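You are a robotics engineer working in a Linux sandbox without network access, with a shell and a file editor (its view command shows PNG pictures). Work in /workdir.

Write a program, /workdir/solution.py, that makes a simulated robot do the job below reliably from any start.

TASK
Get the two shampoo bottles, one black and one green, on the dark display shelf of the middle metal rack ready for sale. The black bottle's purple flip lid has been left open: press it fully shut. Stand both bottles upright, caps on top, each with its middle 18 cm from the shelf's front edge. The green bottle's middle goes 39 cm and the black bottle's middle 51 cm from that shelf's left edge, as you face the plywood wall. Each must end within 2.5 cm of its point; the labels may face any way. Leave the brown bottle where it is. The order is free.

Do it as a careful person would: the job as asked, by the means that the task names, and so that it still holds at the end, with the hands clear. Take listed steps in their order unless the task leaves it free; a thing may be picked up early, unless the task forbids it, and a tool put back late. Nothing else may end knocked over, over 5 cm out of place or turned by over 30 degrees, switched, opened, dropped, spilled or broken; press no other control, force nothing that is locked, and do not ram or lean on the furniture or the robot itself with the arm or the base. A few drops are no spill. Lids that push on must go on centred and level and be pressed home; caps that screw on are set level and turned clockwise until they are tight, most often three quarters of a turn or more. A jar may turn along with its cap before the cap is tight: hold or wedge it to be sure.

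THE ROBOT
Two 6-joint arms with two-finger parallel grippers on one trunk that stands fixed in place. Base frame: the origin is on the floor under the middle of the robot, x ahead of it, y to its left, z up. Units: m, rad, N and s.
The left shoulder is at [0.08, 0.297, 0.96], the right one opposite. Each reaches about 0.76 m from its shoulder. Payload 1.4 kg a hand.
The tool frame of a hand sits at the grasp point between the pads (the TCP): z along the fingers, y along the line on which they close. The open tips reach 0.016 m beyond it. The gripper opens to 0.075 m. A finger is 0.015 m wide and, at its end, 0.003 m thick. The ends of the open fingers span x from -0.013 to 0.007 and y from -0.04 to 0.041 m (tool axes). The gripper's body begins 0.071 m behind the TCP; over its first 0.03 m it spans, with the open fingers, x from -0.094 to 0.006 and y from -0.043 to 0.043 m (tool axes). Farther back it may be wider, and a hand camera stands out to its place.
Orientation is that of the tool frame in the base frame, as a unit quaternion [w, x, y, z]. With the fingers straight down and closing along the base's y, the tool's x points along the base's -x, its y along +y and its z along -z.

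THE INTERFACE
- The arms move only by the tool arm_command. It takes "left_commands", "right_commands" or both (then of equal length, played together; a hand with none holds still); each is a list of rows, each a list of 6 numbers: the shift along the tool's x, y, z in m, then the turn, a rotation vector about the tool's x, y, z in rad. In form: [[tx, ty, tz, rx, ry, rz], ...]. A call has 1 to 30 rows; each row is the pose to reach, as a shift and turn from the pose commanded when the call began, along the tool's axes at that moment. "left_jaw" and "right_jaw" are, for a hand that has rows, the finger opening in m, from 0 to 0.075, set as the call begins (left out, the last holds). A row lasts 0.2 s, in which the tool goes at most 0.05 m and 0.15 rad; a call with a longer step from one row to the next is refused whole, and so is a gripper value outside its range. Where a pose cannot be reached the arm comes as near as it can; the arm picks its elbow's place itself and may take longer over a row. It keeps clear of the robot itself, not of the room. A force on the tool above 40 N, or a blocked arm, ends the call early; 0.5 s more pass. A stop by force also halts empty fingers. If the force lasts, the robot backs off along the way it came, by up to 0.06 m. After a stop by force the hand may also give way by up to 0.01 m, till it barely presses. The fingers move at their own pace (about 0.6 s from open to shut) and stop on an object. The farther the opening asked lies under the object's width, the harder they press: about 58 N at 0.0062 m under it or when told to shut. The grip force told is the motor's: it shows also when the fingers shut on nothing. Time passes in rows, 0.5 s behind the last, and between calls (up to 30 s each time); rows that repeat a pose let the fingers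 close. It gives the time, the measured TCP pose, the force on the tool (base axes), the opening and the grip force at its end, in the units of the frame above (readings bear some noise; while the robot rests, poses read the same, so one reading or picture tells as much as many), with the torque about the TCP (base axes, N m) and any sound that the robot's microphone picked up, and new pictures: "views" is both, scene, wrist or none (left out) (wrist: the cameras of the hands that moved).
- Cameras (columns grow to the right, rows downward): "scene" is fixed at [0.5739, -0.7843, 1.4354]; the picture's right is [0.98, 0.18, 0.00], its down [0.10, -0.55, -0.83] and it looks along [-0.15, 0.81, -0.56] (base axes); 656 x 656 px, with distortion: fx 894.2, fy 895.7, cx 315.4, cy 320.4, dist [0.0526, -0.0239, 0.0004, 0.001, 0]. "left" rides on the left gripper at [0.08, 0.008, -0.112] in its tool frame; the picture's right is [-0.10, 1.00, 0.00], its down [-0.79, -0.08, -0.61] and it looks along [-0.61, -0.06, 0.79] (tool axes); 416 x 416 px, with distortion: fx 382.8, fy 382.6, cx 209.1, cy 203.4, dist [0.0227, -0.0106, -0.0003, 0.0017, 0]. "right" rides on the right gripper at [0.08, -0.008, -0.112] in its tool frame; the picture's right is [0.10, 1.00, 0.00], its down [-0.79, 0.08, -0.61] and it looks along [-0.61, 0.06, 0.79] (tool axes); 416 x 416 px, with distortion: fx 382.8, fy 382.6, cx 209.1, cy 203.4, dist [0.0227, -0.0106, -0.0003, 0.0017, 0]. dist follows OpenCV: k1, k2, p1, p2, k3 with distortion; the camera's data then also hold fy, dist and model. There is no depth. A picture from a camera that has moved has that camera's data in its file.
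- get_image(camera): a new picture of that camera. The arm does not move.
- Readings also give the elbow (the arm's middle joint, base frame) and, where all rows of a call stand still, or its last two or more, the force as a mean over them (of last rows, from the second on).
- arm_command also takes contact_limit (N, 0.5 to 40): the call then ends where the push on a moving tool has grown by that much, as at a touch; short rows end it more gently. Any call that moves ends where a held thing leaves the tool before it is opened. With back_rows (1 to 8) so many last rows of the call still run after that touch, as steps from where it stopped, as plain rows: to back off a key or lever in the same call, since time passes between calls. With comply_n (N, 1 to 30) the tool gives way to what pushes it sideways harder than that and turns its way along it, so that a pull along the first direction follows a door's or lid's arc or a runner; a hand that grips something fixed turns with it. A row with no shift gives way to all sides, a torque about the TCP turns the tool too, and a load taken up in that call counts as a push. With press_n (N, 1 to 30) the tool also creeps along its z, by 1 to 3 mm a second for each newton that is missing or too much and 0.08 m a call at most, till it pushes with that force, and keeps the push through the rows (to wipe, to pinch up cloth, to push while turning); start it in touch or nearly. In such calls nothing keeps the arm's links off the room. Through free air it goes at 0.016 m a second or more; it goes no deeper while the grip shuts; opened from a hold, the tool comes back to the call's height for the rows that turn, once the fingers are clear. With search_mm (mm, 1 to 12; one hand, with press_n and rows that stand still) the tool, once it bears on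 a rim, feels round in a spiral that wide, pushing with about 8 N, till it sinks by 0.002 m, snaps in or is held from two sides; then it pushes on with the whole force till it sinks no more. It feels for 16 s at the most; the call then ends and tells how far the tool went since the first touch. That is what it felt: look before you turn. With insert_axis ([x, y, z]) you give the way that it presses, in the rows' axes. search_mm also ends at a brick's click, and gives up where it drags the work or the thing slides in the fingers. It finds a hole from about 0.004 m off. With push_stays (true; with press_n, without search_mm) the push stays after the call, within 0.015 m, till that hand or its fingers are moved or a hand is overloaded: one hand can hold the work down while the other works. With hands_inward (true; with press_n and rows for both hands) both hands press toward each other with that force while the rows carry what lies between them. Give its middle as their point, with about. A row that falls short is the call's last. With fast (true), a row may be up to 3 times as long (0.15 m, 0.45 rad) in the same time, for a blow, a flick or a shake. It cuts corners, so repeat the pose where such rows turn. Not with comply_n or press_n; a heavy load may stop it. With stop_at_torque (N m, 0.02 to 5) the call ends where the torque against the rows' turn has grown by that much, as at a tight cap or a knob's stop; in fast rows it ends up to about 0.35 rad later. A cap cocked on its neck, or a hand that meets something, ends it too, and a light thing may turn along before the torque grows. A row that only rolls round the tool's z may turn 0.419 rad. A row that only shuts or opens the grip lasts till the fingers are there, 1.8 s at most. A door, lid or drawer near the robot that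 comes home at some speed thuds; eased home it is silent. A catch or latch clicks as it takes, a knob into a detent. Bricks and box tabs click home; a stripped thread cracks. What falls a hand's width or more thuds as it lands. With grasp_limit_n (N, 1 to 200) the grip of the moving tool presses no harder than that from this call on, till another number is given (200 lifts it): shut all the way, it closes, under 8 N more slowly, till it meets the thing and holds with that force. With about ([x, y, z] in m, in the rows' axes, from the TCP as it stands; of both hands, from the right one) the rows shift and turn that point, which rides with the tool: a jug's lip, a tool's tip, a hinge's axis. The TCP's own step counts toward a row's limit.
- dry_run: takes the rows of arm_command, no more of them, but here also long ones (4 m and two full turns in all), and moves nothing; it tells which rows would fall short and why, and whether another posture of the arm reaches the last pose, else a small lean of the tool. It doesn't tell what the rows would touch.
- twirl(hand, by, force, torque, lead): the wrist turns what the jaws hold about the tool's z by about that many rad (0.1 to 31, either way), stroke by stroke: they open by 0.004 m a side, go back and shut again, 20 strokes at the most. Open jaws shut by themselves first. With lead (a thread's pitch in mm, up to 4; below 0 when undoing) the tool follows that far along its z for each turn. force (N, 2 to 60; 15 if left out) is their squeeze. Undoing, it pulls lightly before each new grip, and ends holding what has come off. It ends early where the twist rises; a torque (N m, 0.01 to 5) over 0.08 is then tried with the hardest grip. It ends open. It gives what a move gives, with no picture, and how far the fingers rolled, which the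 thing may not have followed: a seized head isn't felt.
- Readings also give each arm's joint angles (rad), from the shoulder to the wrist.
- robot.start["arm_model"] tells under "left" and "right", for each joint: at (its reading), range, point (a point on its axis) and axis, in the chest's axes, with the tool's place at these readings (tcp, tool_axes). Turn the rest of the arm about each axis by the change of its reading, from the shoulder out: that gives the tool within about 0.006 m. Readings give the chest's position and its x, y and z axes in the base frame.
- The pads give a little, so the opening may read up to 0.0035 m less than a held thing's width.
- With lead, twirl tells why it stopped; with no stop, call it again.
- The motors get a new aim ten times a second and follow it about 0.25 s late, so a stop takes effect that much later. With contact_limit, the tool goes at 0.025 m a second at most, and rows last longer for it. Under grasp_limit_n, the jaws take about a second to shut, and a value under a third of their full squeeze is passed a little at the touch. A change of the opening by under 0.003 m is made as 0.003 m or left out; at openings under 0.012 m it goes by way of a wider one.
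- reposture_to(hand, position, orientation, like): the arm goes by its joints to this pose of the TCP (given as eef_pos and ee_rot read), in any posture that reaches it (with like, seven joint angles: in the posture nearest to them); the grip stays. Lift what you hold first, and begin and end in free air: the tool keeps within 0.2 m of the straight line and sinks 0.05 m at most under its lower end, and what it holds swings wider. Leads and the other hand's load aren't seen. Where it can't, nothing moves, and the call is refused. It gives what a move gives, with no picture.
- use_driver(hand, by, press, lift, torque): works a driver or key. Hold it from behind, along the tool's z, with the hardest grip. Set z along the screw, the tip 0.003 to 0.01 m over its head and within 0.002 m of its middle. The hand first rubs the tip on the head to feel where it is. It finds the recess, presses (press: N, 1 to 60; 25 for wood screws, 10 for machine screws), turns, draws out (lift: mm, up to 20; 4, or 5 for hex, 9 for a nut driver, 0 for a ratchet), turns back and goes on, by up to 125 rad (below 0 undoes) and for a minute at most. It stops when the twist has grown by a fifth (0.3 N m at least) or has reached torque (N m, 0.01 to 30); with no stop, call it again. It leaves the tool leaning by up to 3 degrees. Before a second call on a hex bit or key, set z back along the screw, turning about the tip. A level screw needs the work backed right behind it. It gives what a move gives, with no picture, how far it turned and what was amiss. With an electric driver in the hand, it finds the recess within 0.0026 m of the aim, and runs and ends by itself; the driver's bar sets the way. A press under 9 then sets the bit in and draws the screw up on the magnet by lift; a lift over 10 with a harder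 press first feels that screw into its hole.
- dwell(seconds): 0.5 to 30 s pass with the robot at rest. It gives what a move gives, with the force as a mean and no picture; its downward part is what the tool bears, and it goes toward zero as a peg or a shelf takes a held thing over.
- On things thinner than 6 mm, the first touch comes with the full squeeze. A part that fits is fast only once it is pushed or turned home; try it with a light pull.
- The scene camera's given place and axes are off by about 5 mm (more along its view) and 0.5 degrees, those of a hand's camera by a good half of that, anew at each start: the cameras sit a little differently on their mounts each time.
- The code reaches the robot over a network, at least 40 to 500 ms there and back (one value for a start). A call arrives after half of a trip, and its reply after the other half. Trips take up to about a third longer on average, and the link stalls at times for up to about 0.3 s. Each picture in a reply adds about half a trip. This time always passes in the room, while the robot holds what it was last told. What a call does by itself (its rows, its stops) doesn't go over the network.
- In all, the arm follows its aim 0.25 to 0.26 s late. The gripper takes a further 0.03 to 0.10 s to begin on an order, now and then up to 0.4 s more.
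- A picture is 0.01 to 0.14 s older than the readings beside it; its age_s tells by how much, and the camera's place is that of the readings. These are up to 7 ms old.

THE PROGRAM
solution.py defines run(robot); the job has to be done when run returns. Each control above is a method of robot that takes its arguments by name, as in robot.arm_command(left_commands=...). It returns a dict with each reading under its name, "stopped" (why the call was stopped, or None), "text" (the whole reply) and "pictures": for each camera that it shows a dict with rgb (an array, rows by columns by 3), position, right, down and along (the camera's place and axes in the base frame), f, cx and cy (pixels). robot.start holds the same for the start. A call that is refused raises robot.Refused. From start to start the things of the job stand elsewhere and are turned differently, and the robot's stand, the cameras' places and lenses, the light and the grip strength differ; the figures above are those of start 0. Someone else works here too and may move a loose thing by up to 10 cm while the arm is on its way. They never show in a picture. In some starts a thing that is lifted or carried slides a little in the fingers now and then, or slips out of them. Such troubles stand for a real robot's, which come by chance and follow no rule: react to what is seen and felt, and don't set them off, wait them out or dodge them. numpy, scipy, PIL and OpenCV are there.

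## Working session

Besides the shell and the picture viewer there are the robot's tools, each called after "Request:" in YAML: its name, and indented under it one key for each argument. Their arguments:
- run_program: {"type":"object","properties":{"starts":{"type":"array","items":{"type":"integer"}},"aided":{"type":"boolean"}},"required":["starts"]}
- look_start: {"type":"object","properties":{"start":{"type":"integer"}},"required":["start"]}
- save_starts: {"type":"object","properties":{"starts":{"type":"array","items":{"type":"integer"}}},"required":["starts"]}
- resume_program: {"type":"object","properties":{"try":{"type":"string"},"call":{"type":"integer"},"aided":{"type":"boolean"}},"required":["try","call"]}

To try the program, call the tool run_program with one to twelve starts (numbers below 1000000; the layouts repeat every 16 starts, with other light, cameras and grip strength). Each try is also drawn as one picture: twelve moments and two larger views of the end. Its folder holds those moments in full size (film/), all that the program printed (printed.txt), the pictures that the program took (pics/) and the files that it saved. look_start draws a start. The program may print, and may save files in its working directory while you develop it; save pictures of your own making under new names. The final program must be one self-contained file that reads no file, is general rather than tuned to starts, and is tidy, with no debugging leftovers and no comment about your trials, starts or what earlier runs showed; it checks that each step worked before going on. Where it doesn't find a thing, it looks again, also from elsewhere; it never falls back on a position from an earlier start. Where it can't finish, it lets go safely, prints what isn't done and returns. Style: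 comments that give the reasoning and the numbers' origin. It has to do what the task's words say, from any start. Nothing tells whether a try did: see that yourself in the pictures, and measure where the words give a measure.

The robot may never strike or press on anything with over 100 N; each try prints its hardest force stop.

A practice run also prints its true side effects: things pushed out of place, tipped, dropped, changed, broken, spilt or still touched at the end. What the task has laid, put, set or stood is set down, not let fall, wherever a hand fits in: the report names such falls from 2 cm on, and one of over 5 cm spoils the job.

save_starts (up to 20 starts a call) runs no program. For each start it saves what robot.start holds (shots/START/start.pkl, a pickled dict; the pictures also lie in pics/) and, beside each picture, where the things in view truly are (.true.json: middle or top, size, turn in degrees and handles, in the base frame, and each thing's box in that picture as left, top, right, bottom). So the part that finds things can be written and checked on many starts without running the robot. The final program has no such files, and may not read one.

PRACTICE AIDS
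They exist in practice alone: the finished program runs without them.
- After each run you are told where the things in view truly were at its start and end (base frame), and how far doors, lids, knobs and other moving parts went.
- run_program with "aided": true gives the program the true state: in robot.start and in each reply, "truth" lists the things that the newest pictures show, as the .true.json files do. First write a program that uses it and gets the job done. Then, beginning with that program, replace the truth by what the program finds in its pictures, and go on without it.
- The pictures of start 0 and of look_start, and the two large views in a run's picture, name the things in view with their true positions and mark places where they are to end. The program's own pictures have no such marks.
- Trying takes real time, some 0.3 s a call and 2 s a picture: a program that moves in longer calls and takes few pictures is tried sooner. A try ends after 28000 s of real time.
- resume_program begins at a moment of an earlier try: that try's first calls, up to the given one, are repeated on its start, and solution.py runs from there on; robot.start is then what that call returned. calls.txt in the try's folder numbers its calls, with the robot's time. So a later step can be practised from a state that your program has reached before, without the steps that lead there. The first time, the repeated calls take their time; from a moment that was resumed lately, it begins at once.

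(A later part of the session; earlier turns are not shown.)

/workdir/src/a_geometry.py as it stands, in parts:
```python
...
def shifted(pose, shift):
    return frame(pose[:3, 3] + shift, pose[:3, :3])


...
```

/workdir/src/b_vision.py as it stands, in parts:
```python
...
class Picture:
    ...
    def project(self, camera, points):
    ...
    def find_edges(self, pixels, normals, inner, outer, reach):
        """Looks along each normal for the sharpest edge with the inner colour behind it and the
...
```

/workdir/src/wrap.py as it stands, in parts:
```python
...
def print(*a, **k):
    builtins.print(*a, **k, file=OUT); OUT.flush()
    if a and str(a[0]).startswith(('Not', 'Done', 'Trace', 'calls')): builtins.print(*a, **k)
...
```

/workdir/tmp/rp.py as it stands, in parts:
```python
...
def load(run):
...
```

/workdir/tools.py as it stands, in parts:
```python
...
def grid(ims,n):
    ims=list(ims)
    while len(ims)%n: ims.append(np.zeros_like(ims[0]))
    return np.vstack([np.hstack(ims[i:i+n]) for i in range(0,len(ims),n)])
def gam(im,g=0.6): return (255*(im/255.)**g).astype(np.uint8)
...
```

View /workdir/tmp/w.png

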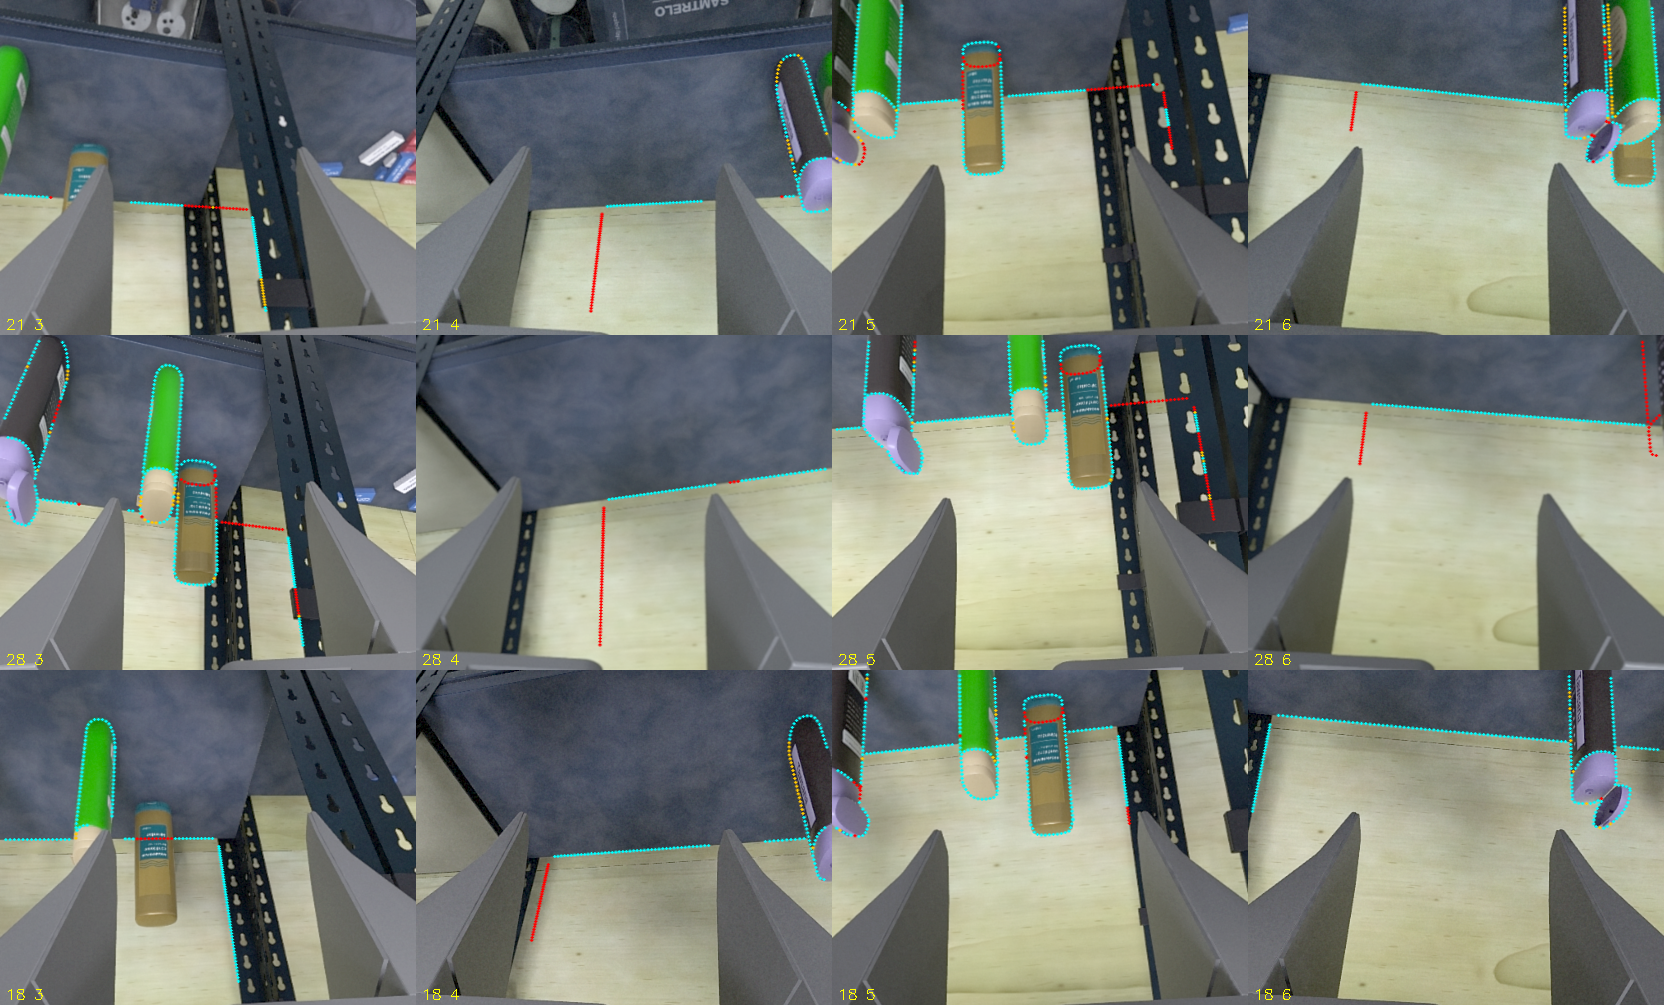

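```bash
cd /workdir; cat > tmp/fing.py <<'EOF'
import sys; sys.path.insert(0,'/workdir/tmp')
from rp import *
np.set_printoptions(precision=4)
from scipy.optimize import least_squares
P=[]
for st in (16,17,18,20,21,22,24,26,28,30,31,25):
    S,pics,T=load(f'011_start{st}')
    for p in pics[2:4]:
        p.st=st; p.colours['finger']=1-p.colours['wood']; p.hidden=p.hidden*0; P.append(p)
print(np.array([p.mount[:3,3] for p in P]).std(0), P[0].mount,P[1].mount,[p.opening for p in P][:6])
IN=np.array([(-.006,0,.014),(-.012,0,.007),(-.021,0,-.003),(-.030,0,-.012),(-.042,0,-.022)])
OUT=np.array([(.006,.003,.014),(.006,.005,.006),(.006,.007,-.002),(.006,.009,-.010),(.006,.012,-.018),(.006,.014,-.026)])
def lines(a):
    I=IN.copy(); O=OUT.copy(); I[:,1]+=a[:5]; O[:,1]+=a[5:11]
    return [np.vstack([np.linspace(K[i],K[i+1],6,endpoint=False) for i in range(len(K)-1)]) for K in (I,O)]
def geom(p,a,m):
    cam=shifted(p.mount,m); uv=[];nn=[]
    for sg in (1,-1):
        for k,Lx in enumerate(lines(a)):
            Q=(Lx+(0,.0375,0))*(1,sg,1); u=p.project(cam,Q); d=np.gradient(u,axis=0); n=np.c_[d[:,1],-d[:,0]]/np.linalg.norm(d,axis=1)[:,None]
            n*=np.sign(np.sum(n*(p.project(cam,Q+(0,sg*.001*(1 if k else -1),0))-u),1))[:,None]; uv.append(u); nn.append(n)
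    return np.vstack(uv),np.vstack(nn)
x=np.zeros(11+3*len(P))
for reach in (14,8,4,3):
    obs=[]
    for i,p in enumerate(P):
        uv,n=geom(p,x[:11],x[11+3*i:14+3*i]); f,o=p.find_edges(uv,n,'finger','wood',reach); obs.append((f,n,uv+n*o[:,None]))
    def res(x): return np.concatenate([np.sum((geom(p,x[:11],x[11+3*i:14+3*i])[0]-o[2])*o[1],1)[o[0]] for i,(p,o) in enumerate(zip(P,obs))]+[x[11:]/.002*1.5,x[:11]/.01])
    r=least_squares(res,x,loss='soft_l1',f_scale=1.5,x_scale=.001,max_nfev=8); x=r.x; print(reach,len(r.fun),np.median(abs(r.fun)))
print('in',IN[:,1]+x[:5],'out',OUT[:,1]+x[5:11]); M=x[11:].reshape(-1,3)*1000; print(M.round(1)); print(M[::2].mean(0),M[1::2].mean(0),M.std(0))
ims=[]
for i in (0,1,8,9):
    p=P[i]; uv,n=geom(p,x[:11],x[11+3*i:14+3*i]); im=cv2.resize(tools.gam(p.data['rgb'][:,:,::-1]),None,fx=2,fy=2)
    for u,v in uv: cv2.circle(im,(int(2*u+1),int(2*v+1)),1,(0,0,255),-1)
    ims.append(im[240:640])
cv2.imwrite('tmp/w.png',tools.grid(ims,2))
EOF
python3 tmp/fing.py
```

```text
[0.0004 0.0078 0.0003] [[-0.097  -0.7861 -0.6105  0.0797]
 [ 0.9953 -0.0773 -0.0587  0.0074]
 [-0.0011 -0.6132  0.7898 -0.1113]
 [ 0.      0.      0.      1.    ]] [[ 0.0969 -0.787  -0.6094  0.0797]
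 [ 0.9953  0.0756  0.0606 -0.0078]
 [-0.0018 -0.6124  0.7905 -0.1113]
 [ 0.      0.      0.      1.    ]] [0.075, 0.075, 0.0751, 0.0751, 0.075, 0.075]
14 2241 0.5114115858128404
8 2261 0.19811043517174082
4 2220 0.14002703414441287
3 2203 0.1302633484043989
in [ 0.     -0.0001  0.0002  0.001   0.0022] out [0.0033 0.0047 0.0062 0.0076 0.0108 0.0142]
[[ 4.1  0.2  0.2]
 [-1.   3.2  2.4]
 [-2.4 -3.   3. ]
 [-0.6 -0.4  0.2]
 [ 0.5  1.1 -3.5]
 [-1.3 -0.   0.5]
 [ 1.  -0.4  4.5]
 [-0.5 -2.5  4.2]
 [ 2.1  2.4 -1. ]
 [ 1.6 -1.1 -1.2]
 [ 2.3  0.6  0.6]
 [-1.   3.5  0.4]
 [ 1.1  1.9  1.6]
 [ 4.7  0.9 -1.6]
 [ 1.2 -1.7  0.2]
 [-1.6  1.2  3.4]
 [ 3.1  0.2 -4.2]
 [ 1.9  4.2 -3.1]
 [ 1.8  0.3  0.6]
 [-0.6  1.3 -2.4]
 [ 1.3 -0.1  0.6]
 [-3.5  5.6  1.1]
 [-2.3  0.3  3.1]
 [ 4.  -2.4  0.9]]
[1.1591 0.1391 0.4676] [0.1658 1.1266 0.3979] [2.1419 2.0582 2.2875]
```

View /workdir/tmp/w.png

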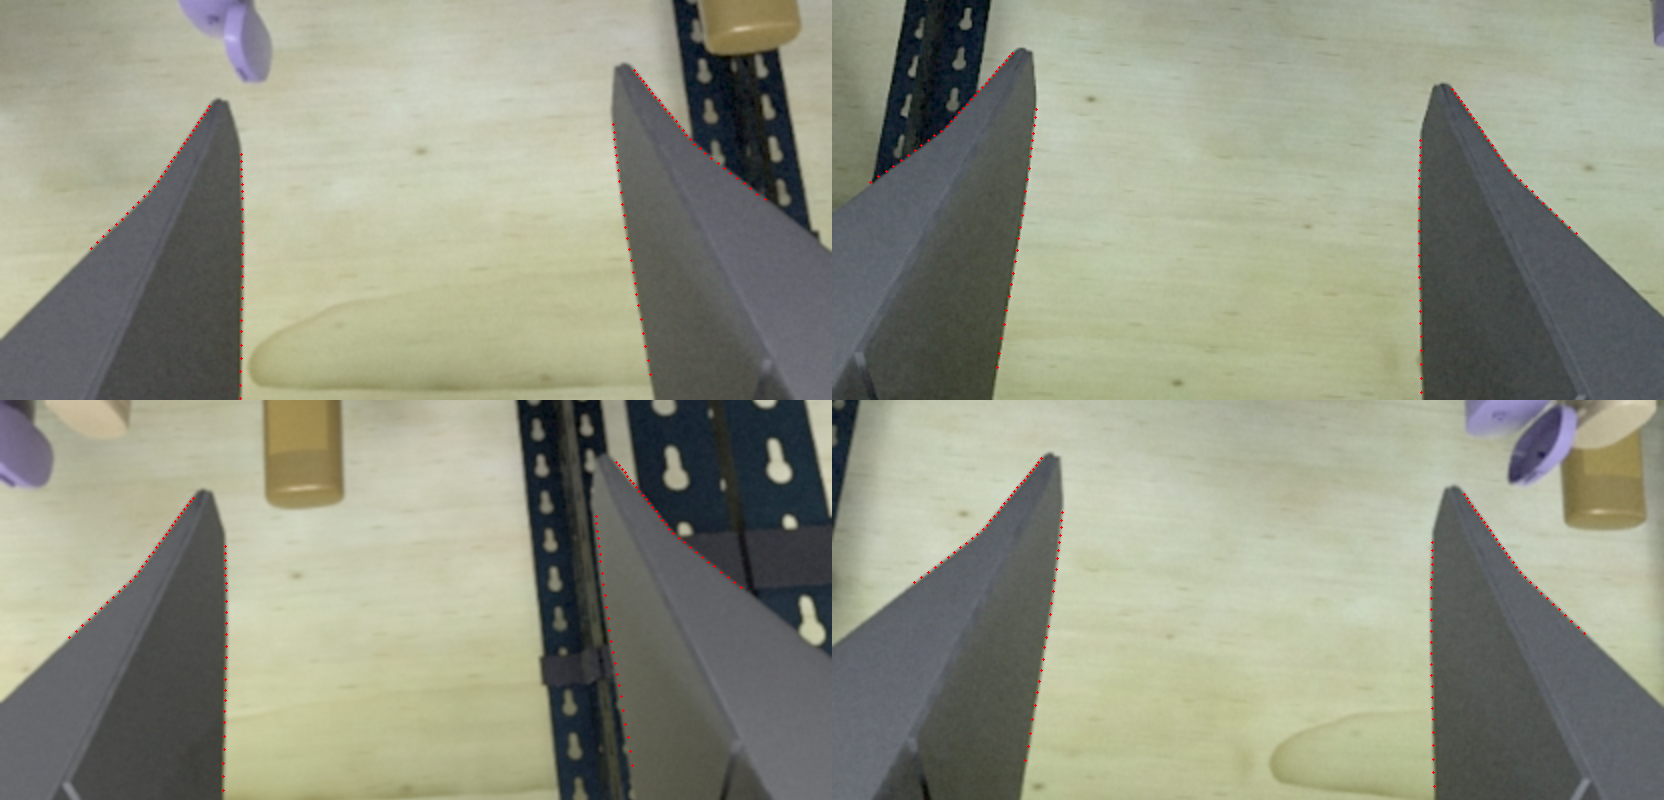

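```bash
cd /workdir && ls && ls src dev tmp runs | head -120 && cat mk.sh && cat src/a_geometry.py
```

```text
__pycache__
dev
kin.py
mk.sh
pics
runs
shots
solution.py
src
start0
tmp
tools.py
dev:
e1.py
e2.py
e3.py
e4.py
e5.py
e6.py
e7.py
lib0.py
vis0.py

runs:
002_start0
003_start13
004_start13
005_start13
006_start0
006_start1
006_start10
006_start11
006_start2
006_start29
006_start3
006_start9
007_start11
007_start2
007_start7
007_start9
010_start11
010_start2
010_start3
011_start16
011_start17
011_start18
011_start20
011_start21
011_start22
011_start24
011_start25
011_start26
011_start28
011_start30
011_start31

src:
a_geometry.py
b_vision.py
c_world.py
d_hands.py
wrap.py

tmp:
col.py
col2.py
errs.pkl
f11.png
f2.png
f3.png
f7.png
f9.png
fing.py
fit1.py
fit2.py
fit3.py
hand.py
hand2.py
prof.py
rep.py
rp.py
scenes0.png
scenes1.png
scenes2.png
scenes3.png
show.py
t1.py
tips.py
w.png
w2.png
#!/bin/bash
# usage: mk.sh extra.py... ; builds a development solution.py
cd /workdir; cat src/[a-d]_*.py "$@" src/wrap.py > solution.py; python3 -m py_compile solution.py
"""Shuts the black shampoo bottle's flip lid and stands both bottles on their spots on the shelf.

The arms read their own pose up to 6 degrees and 2 cm wrong, and a bottle this slim tips over
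at 9 degrees. So every wrist picture is fitted with a model of the rack and the bottles, and one
filter learns from the fits both where the things stand and how each arm errs. Each step is
planned on that picture of the world and checked with new pictures.

Units are m, rad, N and s. A pose is a 4 x 4 matrix in the base frame; a twist is a shift
followed by a rotation vector.
"""
import itertools

import cv2
import numpy as np

SIDES = {"left": 1, "right": -1}
UP = np.array([0.0, 0.0, 1.0])
DEG = np.pi / 180


class GiveUp(Exception):
    """A step that cannot be done safely."""


# ---------------------------------------------------------------------------- poses

def rot(vector):
    return cv2.Rodrigues(np.array(vector, float))[0]


def rotvec(matrix):
    return cv2.Rodrigues(np.ascontiguousarray(matrix))[0].ravel()


def frame(position, axes):
    pose = np.eye(4)
    pose[:3, :3], pose[:3, 3] = axes, position
    return pose


def place(pose, points):
    return np.asarray(points, float) @ pose[:3, :3].T + pose[:3, 3]


def shifted(pose, shift):
    return frame(pose[:3, 3] + shift, pose[:3, :3])


def twisted(pose, twist):
    return frame(pose[:3, 3] + twist[:3], rot(twist[3:]) @ pose[:3, :3])


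def twist_to(goal, pose):
    return np.r_[goal[:3, 3] - pose[:3, 3], rotvec(goal[:3, :3] @ pose[:3, :3].T)]


def hand_pose(position, pitch, yaw=0.0):
    """Fingers leaning forward from straight down by pitch, heading yaw, closing level."""
    return frame(position, rot(UP * yaw) @ rot([0, -pitch, 0]) @ np.diag([-1.0, 1, -1]))


def read_pose(reply, side):
    w, *axis = reply[side + "_ee_rot"]
    sine = np.linalg.norm(axis)
    return frame(reply[side + "_eef_pos"], rot(np.array(axis) / sine * 2 * np.arctan2(sine, w)))


class Chain:
    """An arm's kinematics, from the robot's own arm model."""
    JOINTS = [0, 1, 3, 4, 5, 6]  # the third of the seven readings belongs to no joint

    def __init__(self, start, side):
        model = start["arm_model"][side]
        chest = frame(start["chest position"], np.array(start["chest axes"]).T)
        self.rest, self.range = (np.array(model[key])[self.JOINTS] for key in ("at", "range"))
        self.points = place(chest, model["point"])[self.JOINTS]
        self.axes = np.array(model["axis"])[self.JOINTS] @ chest[:3, :3].T
        self.axes /= np.linalg.norm(self.axes, axis=1)[:, None]
        u, _, vt = np.linalg.svd(np.array(model["tool_axes"]).T)
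        self.tool = chest @ frame(model["tcp"], u @ vt)

    def forward(self, q):
        """The tool's pose, its twist for each joint's turn, and a point on each joint."""
        link, points, axes = np.eye(4), [], []
        for point, axis, angle in zip(self.points, self.axes, q - self.rest):
            points.append(place(link, point))
            axes.append(link[:3, :3] @ axis)
            turn = rot(axis * angle)
            link = link @ frame(point - turn @ point, turn)
        pose, points, axes = link @ self.tool, np.array(points), np.array(axes)
        return pose, np.vstack([np.cross(axes, pose[:3, 3] - points).T, axes.T]), points

    def inverse(self, pose, q=None, strict=True):
        """Joint angles that reach the pose; else None or, if not strict, the nearest ones."""
        q = self.rest if q is None else q
        for _ in range(25):
            now, jacobian, _ = self.forward(q)
            miss = twist_to(pose, now)
            if np.abs(miss).max() < 3e-4:
                return q
            step = np.linalg.solve(jacobian.T @ jacobian + 1e-5 * np.eye(6), jacobian.T @ miss)
            q = np.clip(q + step * min(1, 0.5 / np.abs(step).max()), *self.range.T)
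        return None if strict else q


# ---------------------------------------------------------------------------- the things

# The rack, measured in pictures. Its frame lies at the middle of the shelf's front edge.
SHELF_WIDTH, SHELF_DEPTH, POST_WIDTH = 0.90, 0.349, 0.04
POST_INNER = 0.4105
# The spots: 18 cm from the front edge, 39 and 51 cm from the left edge.
SPOTS = {"green": (0.18, SHELF_WIDTH / 2 - 0.39, 0), "black": (0.18, SHELF_WIDTH / 2 - 0.51, 0)}


class Bottle:
    """A bottle as convex parts, each a stack of rounded rings (half length, half width, height)
    in a frame under its middle, with x along its flat faces."""
    SQUARENESS = 2.75  # the rings are superellipses with this exponent

    def __init__(self, parts, hinge=None):
        self.colours = [colour for colour, _ in parts]
        self.rings = [np.array(rings) for _, rings in parts]
        angle = np.linspace(0, 2 * np.pi, 40, endpoint=False)
        self.parts = [np.vstack([np.c_[self.rim(angle) * (a, b), np.full(40, z)] for a, b, z in rings])
                      for rings in self.rings]
        self.half = np.vstack(self.rings)[:, :2].max(0)
        self.height = np.vstack(self.rings)[:, 2].max()
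        self.hinge = None if hinge is None else np.array(hinge)

    @classmethod
    def rim(cls, angle):
        way = np.stack([np.cos(angle), np.sin(angle)], -1)
        return way / np.linalg.norm(way, cls.SQUARENESS, axis=-1, keepdims=True)

    def swung(self, points, angle):
        """Points of the shut lid, with the lid opened by the angle."""
        return (points - self.hinge) @ rot([-angle, 0, 0]).T + self.hinge


# Sizes fitted to the bottles' outlines in wrist pictures. The third part is the flip lid.
BODY, CAP, LID = 0, 1, 2
BOTTLES = {
    "black": Bottle([("black", [(.0292, .0156, 0), (.0328, .0175, .0137), (.0331, .0177, .1835)]),
                     ("purple", [(.0324, .0181, .1835), (.0318, .0177, .211)]),
                     ("purple", [(.0321, .0170, .211), (.0321, .0170, .2196)])], hinge=(0, .018, .211)),
    "green": Bottle([("green", [(.0265, .0155, 0), (.0316, .0184, .0114), (.0316, .0184, .1874)]),
                     ("beige", [(.0308, .0178, .1874), (.0297, .0168, .2138)])]),
    "brown": Bottle([("brown", [(.0220, .0310, .016), (.0220, .0310, .200), (.0180, .0260, .213)]),
                     ("teal", [(.0210, .0300, 0), (.0210, .0300, .016)])]),
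}
```

```bash
cd /workdir && cat src/b_vision.py && cat src/d_hands.py
```

```text
# ---------------------------------------------------------------------------- pictures

def ramp(value, low, high):
    return np.clip((value - low) / (high - low), 0, 1).astype(np.float32)


def sample(image, pixels, beyond=0):
    pixels = pixels.astype(np.float32)
    return cv2.remap(image, pixels[..., 0], pixels[..., 1], cv2.INTER_LINEAR, borderValue=beyond)


def white_balance(rgb):
    """Gains that turn the gripper's rail, which fills a wrist picture's last rows, grey."""
    rail = np.median(rgb[385:, 60:360].reshape(-1, 3), 0) + 4.0
    return (rail[1] / rail).astype(np.float32)


def inside(polygon, pixels, margin):
    """Which pixels lie in a convex polygon grown by the margin."""
    sides = np.roll(polygon, -1, 0) - polygon
    normals = np.c_[sides[:, 1], -sides[:, 0]] / np.maximum(np.linalg.norm(sides, axis=1), 1e-9)[:, None]
    return (pixels @ normals.T - np.sum(polygon * normals, 1)).max(1) < margin


# A finger's corners in the tool frame, y counted outward from its pad.
FINGER = np.array([(.008, 0, .018), (-.012, 0, .018), (.008, .004, .018), (.008, .020, -.045),
                   (.008, .026, -.075), (.008, 0, -.075), (-.094, 0, -.05), (-.094, .02, -.075)])


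class Picture:
    """A wrist picture, its colours sorted into those of the things, and the readings beside it."""

    def __init__(self, reply, side, gain):
        self.side, self.data = side, reply["pictures"][side]
        self.tool = read_pose(reply, side)
        self.q = np.array(reply[side + "_joint angles"])[Chain.JOINTS]
        self.opening = reply[side + "_finger_gap"]
        axes = np.array([self.data[key] for key in ("right", "down", "along")]).T
        self.mount = np.linalg.inv(self.tool) @ frame(self.data["position"], axes)

        rgb = self.data["rgb"].astype(np.float32)
        self.tones = np.sqrt(cv2.GaussianBlur(rgb, (0, 0), 0.6) * gain + 4)
        # Log ratios to the green channel do not change with exposure. As (red, blue): gripper
        # (0, 0), plywood (.02, -.3), beige (.13, -.34), brown (.2, -.8), purple (.13, .39),
        # shelf (-.12, .2), black bottle (.1, 0), green bottle below (-1, -1).
        logs = np.log((cv2.GaussianBlur(rgb, (0, 0), 1.0) + 4) * gain)
        light = logs[..., 1]
        red, blue = logs[..., 0] - light, logs[..., 2] - light
        warm = ramp(red + 0.08 * blue, 0.04, 0.08)
        self.colours = {
            "green": ramp(np.minimum(-red, -blue), 0.3, 0.6),
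            "beige": warm * ramp(blue, -0.12, -0.24) * ramp(blue, -0.6, -0.5),
            # Both gloss at their outlines and take on some of the plywood's yellow there.
            "black": ramp(red + 0.1 * np.abs(blue), -0.01, 0.05) * ramp(np.abs(blue + 0.12), 0.34, 0.26) * ramp(light, 4.1, 3.7),
            "purple": ramp(red, 0.01, 0.06) * ramp(blue + 0.25 * ramp(light, 4.0, 4.3), 0.16, 0.28),
            "brown": ramp(red, 0.06, 0.12) * ramp(blue, -0.45, -0.58),
            "teal": ramp(red, -0.35, -0.5) * ramp(blue, -0.3, -0.15),
            "wood": (1 - warm) * ramp(blue, -0.14, -0.22) * ramp(red, -0.15, -0.08) * ramp(light, 3.7, 4.1),
            "shelf": ramp(blue, -0.2, -0.1) * ramp(red, 0.02, -0.02) * ramp(red, -0.45, -0.35),
            "post": ramp(light, 3.7, 3.3),
        }
        # A label can reach a bottle's outline, and must not be taken for what lies behind it.
        white = ramp(light, 4.1, 4.3) * ramp(np.abs(blue + 0.08), 0.14, 0.10) * ramp(red, -0.12, -0.07)
        for body, label in (("black", "purple"), ("green", "beige")):
            self.colours[body] = np.maximum(self.colours[body], 0.8 * np.maximum(self.colours[label], white))
        hidden = np.zeros(light.shape, np.uint8)
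        hidden[318:] = 1  # the gripper's body
        for sign in (1, -1):
            corners = self.project(self.mount, (FINGER + (0, self.opening / 2, 0)) * (1, sign, 1))
            cv2.fillConvexPoly(hidden, cv2.convexHull(corners.astype(np.int32)), 1)
        self.hidden = cv2.dilate(hidden, np.ones((11, 11), np.uint8)).astype(np.float32)

    def project(self, camera, points):
        seen = (points - camera[:3, 3]) @ camera[:3, :3]
        depth = np.maximum(seen[..., 2], 0.01)
        x, y = np.clip(seen[..., 0] / depth, -1.5, 1.5), np.clip(seen[..., 1] / depth, -1.5, 1.5)
        k1, k2, p1, p2, k3 = self.data["dist"]
        r = x * x + y * y
        grow = 1 + r * (k1 + r * (k2 + r * k3))
        return np.stack([self.data["f"] * (x * grow + 2 * p1 * x * y + p2 * (r + 2 * x * x)) + self.data["cx"],
                         self.data["fy"] * (y * grow + p1 * (r + 2 * y * y) + 2 * p2 * x * y) + self.data["cy"]], -1)

    def shows(self, pixels):
        return sample(self.hidden, np.atleast_3d(pixels.T).T, 1).reshape(pixels.shape[:-1]) < 0.01

    def find_edges(self, pixels, normals, inner, outer, reach):
        """Looks along each normal for the sharpest edge with the inner colour behind it and the
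        outer one (None: any other) ahead. Gives which were found, and how many pixels out."""
        band = 10
        steps = np.arange(-reach - band, reach + band + 1)
        line = pixels[:, None] + steps[:, None] * normals[:, None]
        behind = sample(self.colours[inner], line)
        ahead = sample(self.colours[outer], line) if outer else 1 - behind
        tones, shown = sample(self.tones, line), self.shows(line)
        slope = np.zeros(behind.shape)
        slope[:, 1:-1] = np.linalg.norm(tones[:, 2:] - tones[:, :-2], axis=2)
        at = np.arange(band, len(steps) - band)
        # Ranks rather than means, since print, glare and blur spoil single pixels.
        fits = (np.sort([behind[:, at - d] for d in range(1, 7 if outer else band + 1)], 0)[-2]
                * np.sort([ahead[:, at + d] for d in range(2, 7)], 0)[2 if outer else 1]
                * (shown[:, at - 3] & shown[:, at + 3]))
        peak = (slope[:, at] >= slope[:, at - 1]) & (slope[:, at] > slope[:, at + 1]) & (fits > 0.4)
        score = peak * fits * slope[:, at] * (1 - 0.3 * (steps[at] / (reach + 1)) ** 2)
        rows, best = np.arange(len(pixels)), score.argmax(1) + band
        before, top, after = (slope[rows, best + d] for d in (-1, 0, 1))
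        return score.max(1) > 0.3, steps[best] + 0.5 * (before - after) / np.minimum(before - 2 * top + after, -1e-6)

    def outline(self, camera, pose, points):
        """A convex part's outline: its polygon, and every 4 pixels a point of the part and a normal."""
        pixels = self.project(camera, place(pose, points))
        first = cv2.convexHull(pixels.astype(np.float32), returnPoints=False)[:, 0]
        second = np.roll(first, -1)
        sides = pixels[second] - pixels[first]
        lengths = np.maximum(np.linalg.norm(sides, axis=1), 1e-9)
        starts = np.r_[0, np.cumsum(lengths)]
        along = np.arange(0, starts[-1], 4.0)
        k = np.searchsorted(starts, along, "right") - 1
        # Even steps in the picture are uneven ones in space.
        depth = np.maximum((place(pose, points) - camera[:3, 3]) @ camera[:3, 2], 0.01)
        share = (along - starts[k]) / lengths[k]
        share = (share / depth[second[k]] / (share / depth[second[k]] + (1 - share) / depth[first[k]]))[:, None]
        return (pixels[first], points[first[k]] * (1 - share) + points[second[k]] * share,
                np.c_[sides[k, 1], -sides[k, 0]] / lengths[k, None])


# ---------------------------------------------------------------------------- the hands

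WIDE = 0.075                    # the fingers' full opening
TIP = np.array([0, 0, 0.016])   # the end of the shut fingers, in the tool frame
FAST, SLOW, CREEP = 0.025, 0.008, 0.003  # m for each row of 0.2 s


def between(first, second, step):
    """Poses on the straight way, the second one last. A turn of 4 rad counts as 1 m."""
    way = twist_to(second, first)
    count = max(1, int(np.ceil(max(np.linalg.norm(way[:3]), np.linalg.norm(way[3:]) / 4) / step)))
    return [twisted(first, way * (k + 1) / count) for k in range(count)]


class Stopped(Exception):
    """A call that the robot ended early."""


class Hand:
    """One arm: what it was told, what it reads, and how to bring it to a true pose."""

    def __init__(self, robot, world, side):
        self.robot, self.world, self.side, self.chain = robot, world, side, world.chains[side]
        self.gain = white_balance(robot.start["pictures"][side]["rgb"])
        self.read(robot.start)
        self.aim = self.reading
        self.lead = np.zeros(6)  # by how much the aim has to lie beyond the goal: friction and sag

    def read(self, reply):
        self.reply, self.reading = reply, read_pose(reply, self.side)
        self.q = np.array(reply[self.side + "_joint angles"])[Chain.JOINTS]
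        self.opening = reply[self.side + "_finger_gap"]

    @property
    def pose(self):
        return self.world.true_tool(self.side, self.reading, self.q)[0]

    def solve(self, goal, q=None):
        """The reading and the joint angles at which the tool truly has this pose, or None twice."""
        reading = goal
        for _ in range(3):
            q = self.chain.inverse(reading, q, strict=False)
            reading = twisted(reading, twist_to(goal, self.world.true_tool(self.side, reading, q)[0]))
        q = self.chain.inverse(reading, q)
        return (None, None) if q is None else (reading, q)

    def send(self, aims, opening=None, **options):
        """Plays aims as rows, 30 to a call. The options' pictures are taken after the last."""
        for first in range(0, len(aims), 30):
            part, back = aims[first:first + 30], np.linalg.inv(self.aim)
            call = {self.side + "_commands": [[*map(float, place(back, aim[:3, 3])), *map(float, rotvec((back @ aim)[:3, :3]))]
                                              for aim in part], **options}
            if opening is not None:
                call[self.side + "_jaw"] = float(opening)
            if first + 30 < len(aims):
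                call.pop("views", None)
            self.read(self.robot.arm_command(**call))
            self.aim = part[-1]
            if self.reply["stopped"]:
                self.aim, self.lead = self.reading, np.zeros(6)
                raise Stopped(self.reply["stopped"])

    def rows_through(self, goals, step):
        aims = [self.aim]
        for goal in goals:
            reading = self.solve(goal, self.q)[0]
            if reading is None:
                raise GiveUp(f"the {self.side} hand cannot reach {goal[:3, 3].round(2)}")
            aims += between(aims[-1], twisted(reading, self.lead), step)
        return aims[1:]

    def go(self, *goals, step=FAST, opening=None):
        self.send(self.rows_through(goals, step), opening)

    def trim(self, goal, tolerance=0.0015, tries=2):
        """Friction and load leave the soft arm short of its goal; this leads the aim on till it is there."""
        for _ in range(tries):
            miss = twist_to(goal, self.pose)
            if np.linalg.norm(miss[:3]) < tolerance and np.linalg.norm(miss[3:]) < 8 * tolerance:
                break
            reading = self.solve(goal, self.q)[0]
            if reading is None or np.linalg.norm(self.lead[:3] + miss[:3]) > 0.04:
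                break
            self.lead = self.lead + twist_to(reading, self.reading)
            self.go(goal, step=SLOW)

    def look(self, *goals, step=FAST, opening=None):
        """Goes through the goals, lets the arm's swing die down and takes a picture into the world."""
        aims = self.rows_through(goals, step)
        self.send(aims + [(aims or [self.aim])[-1]] * 3, opening, views="wrist")
        return self.world.see(Picture(self.reply, self.side, self.gain))
```

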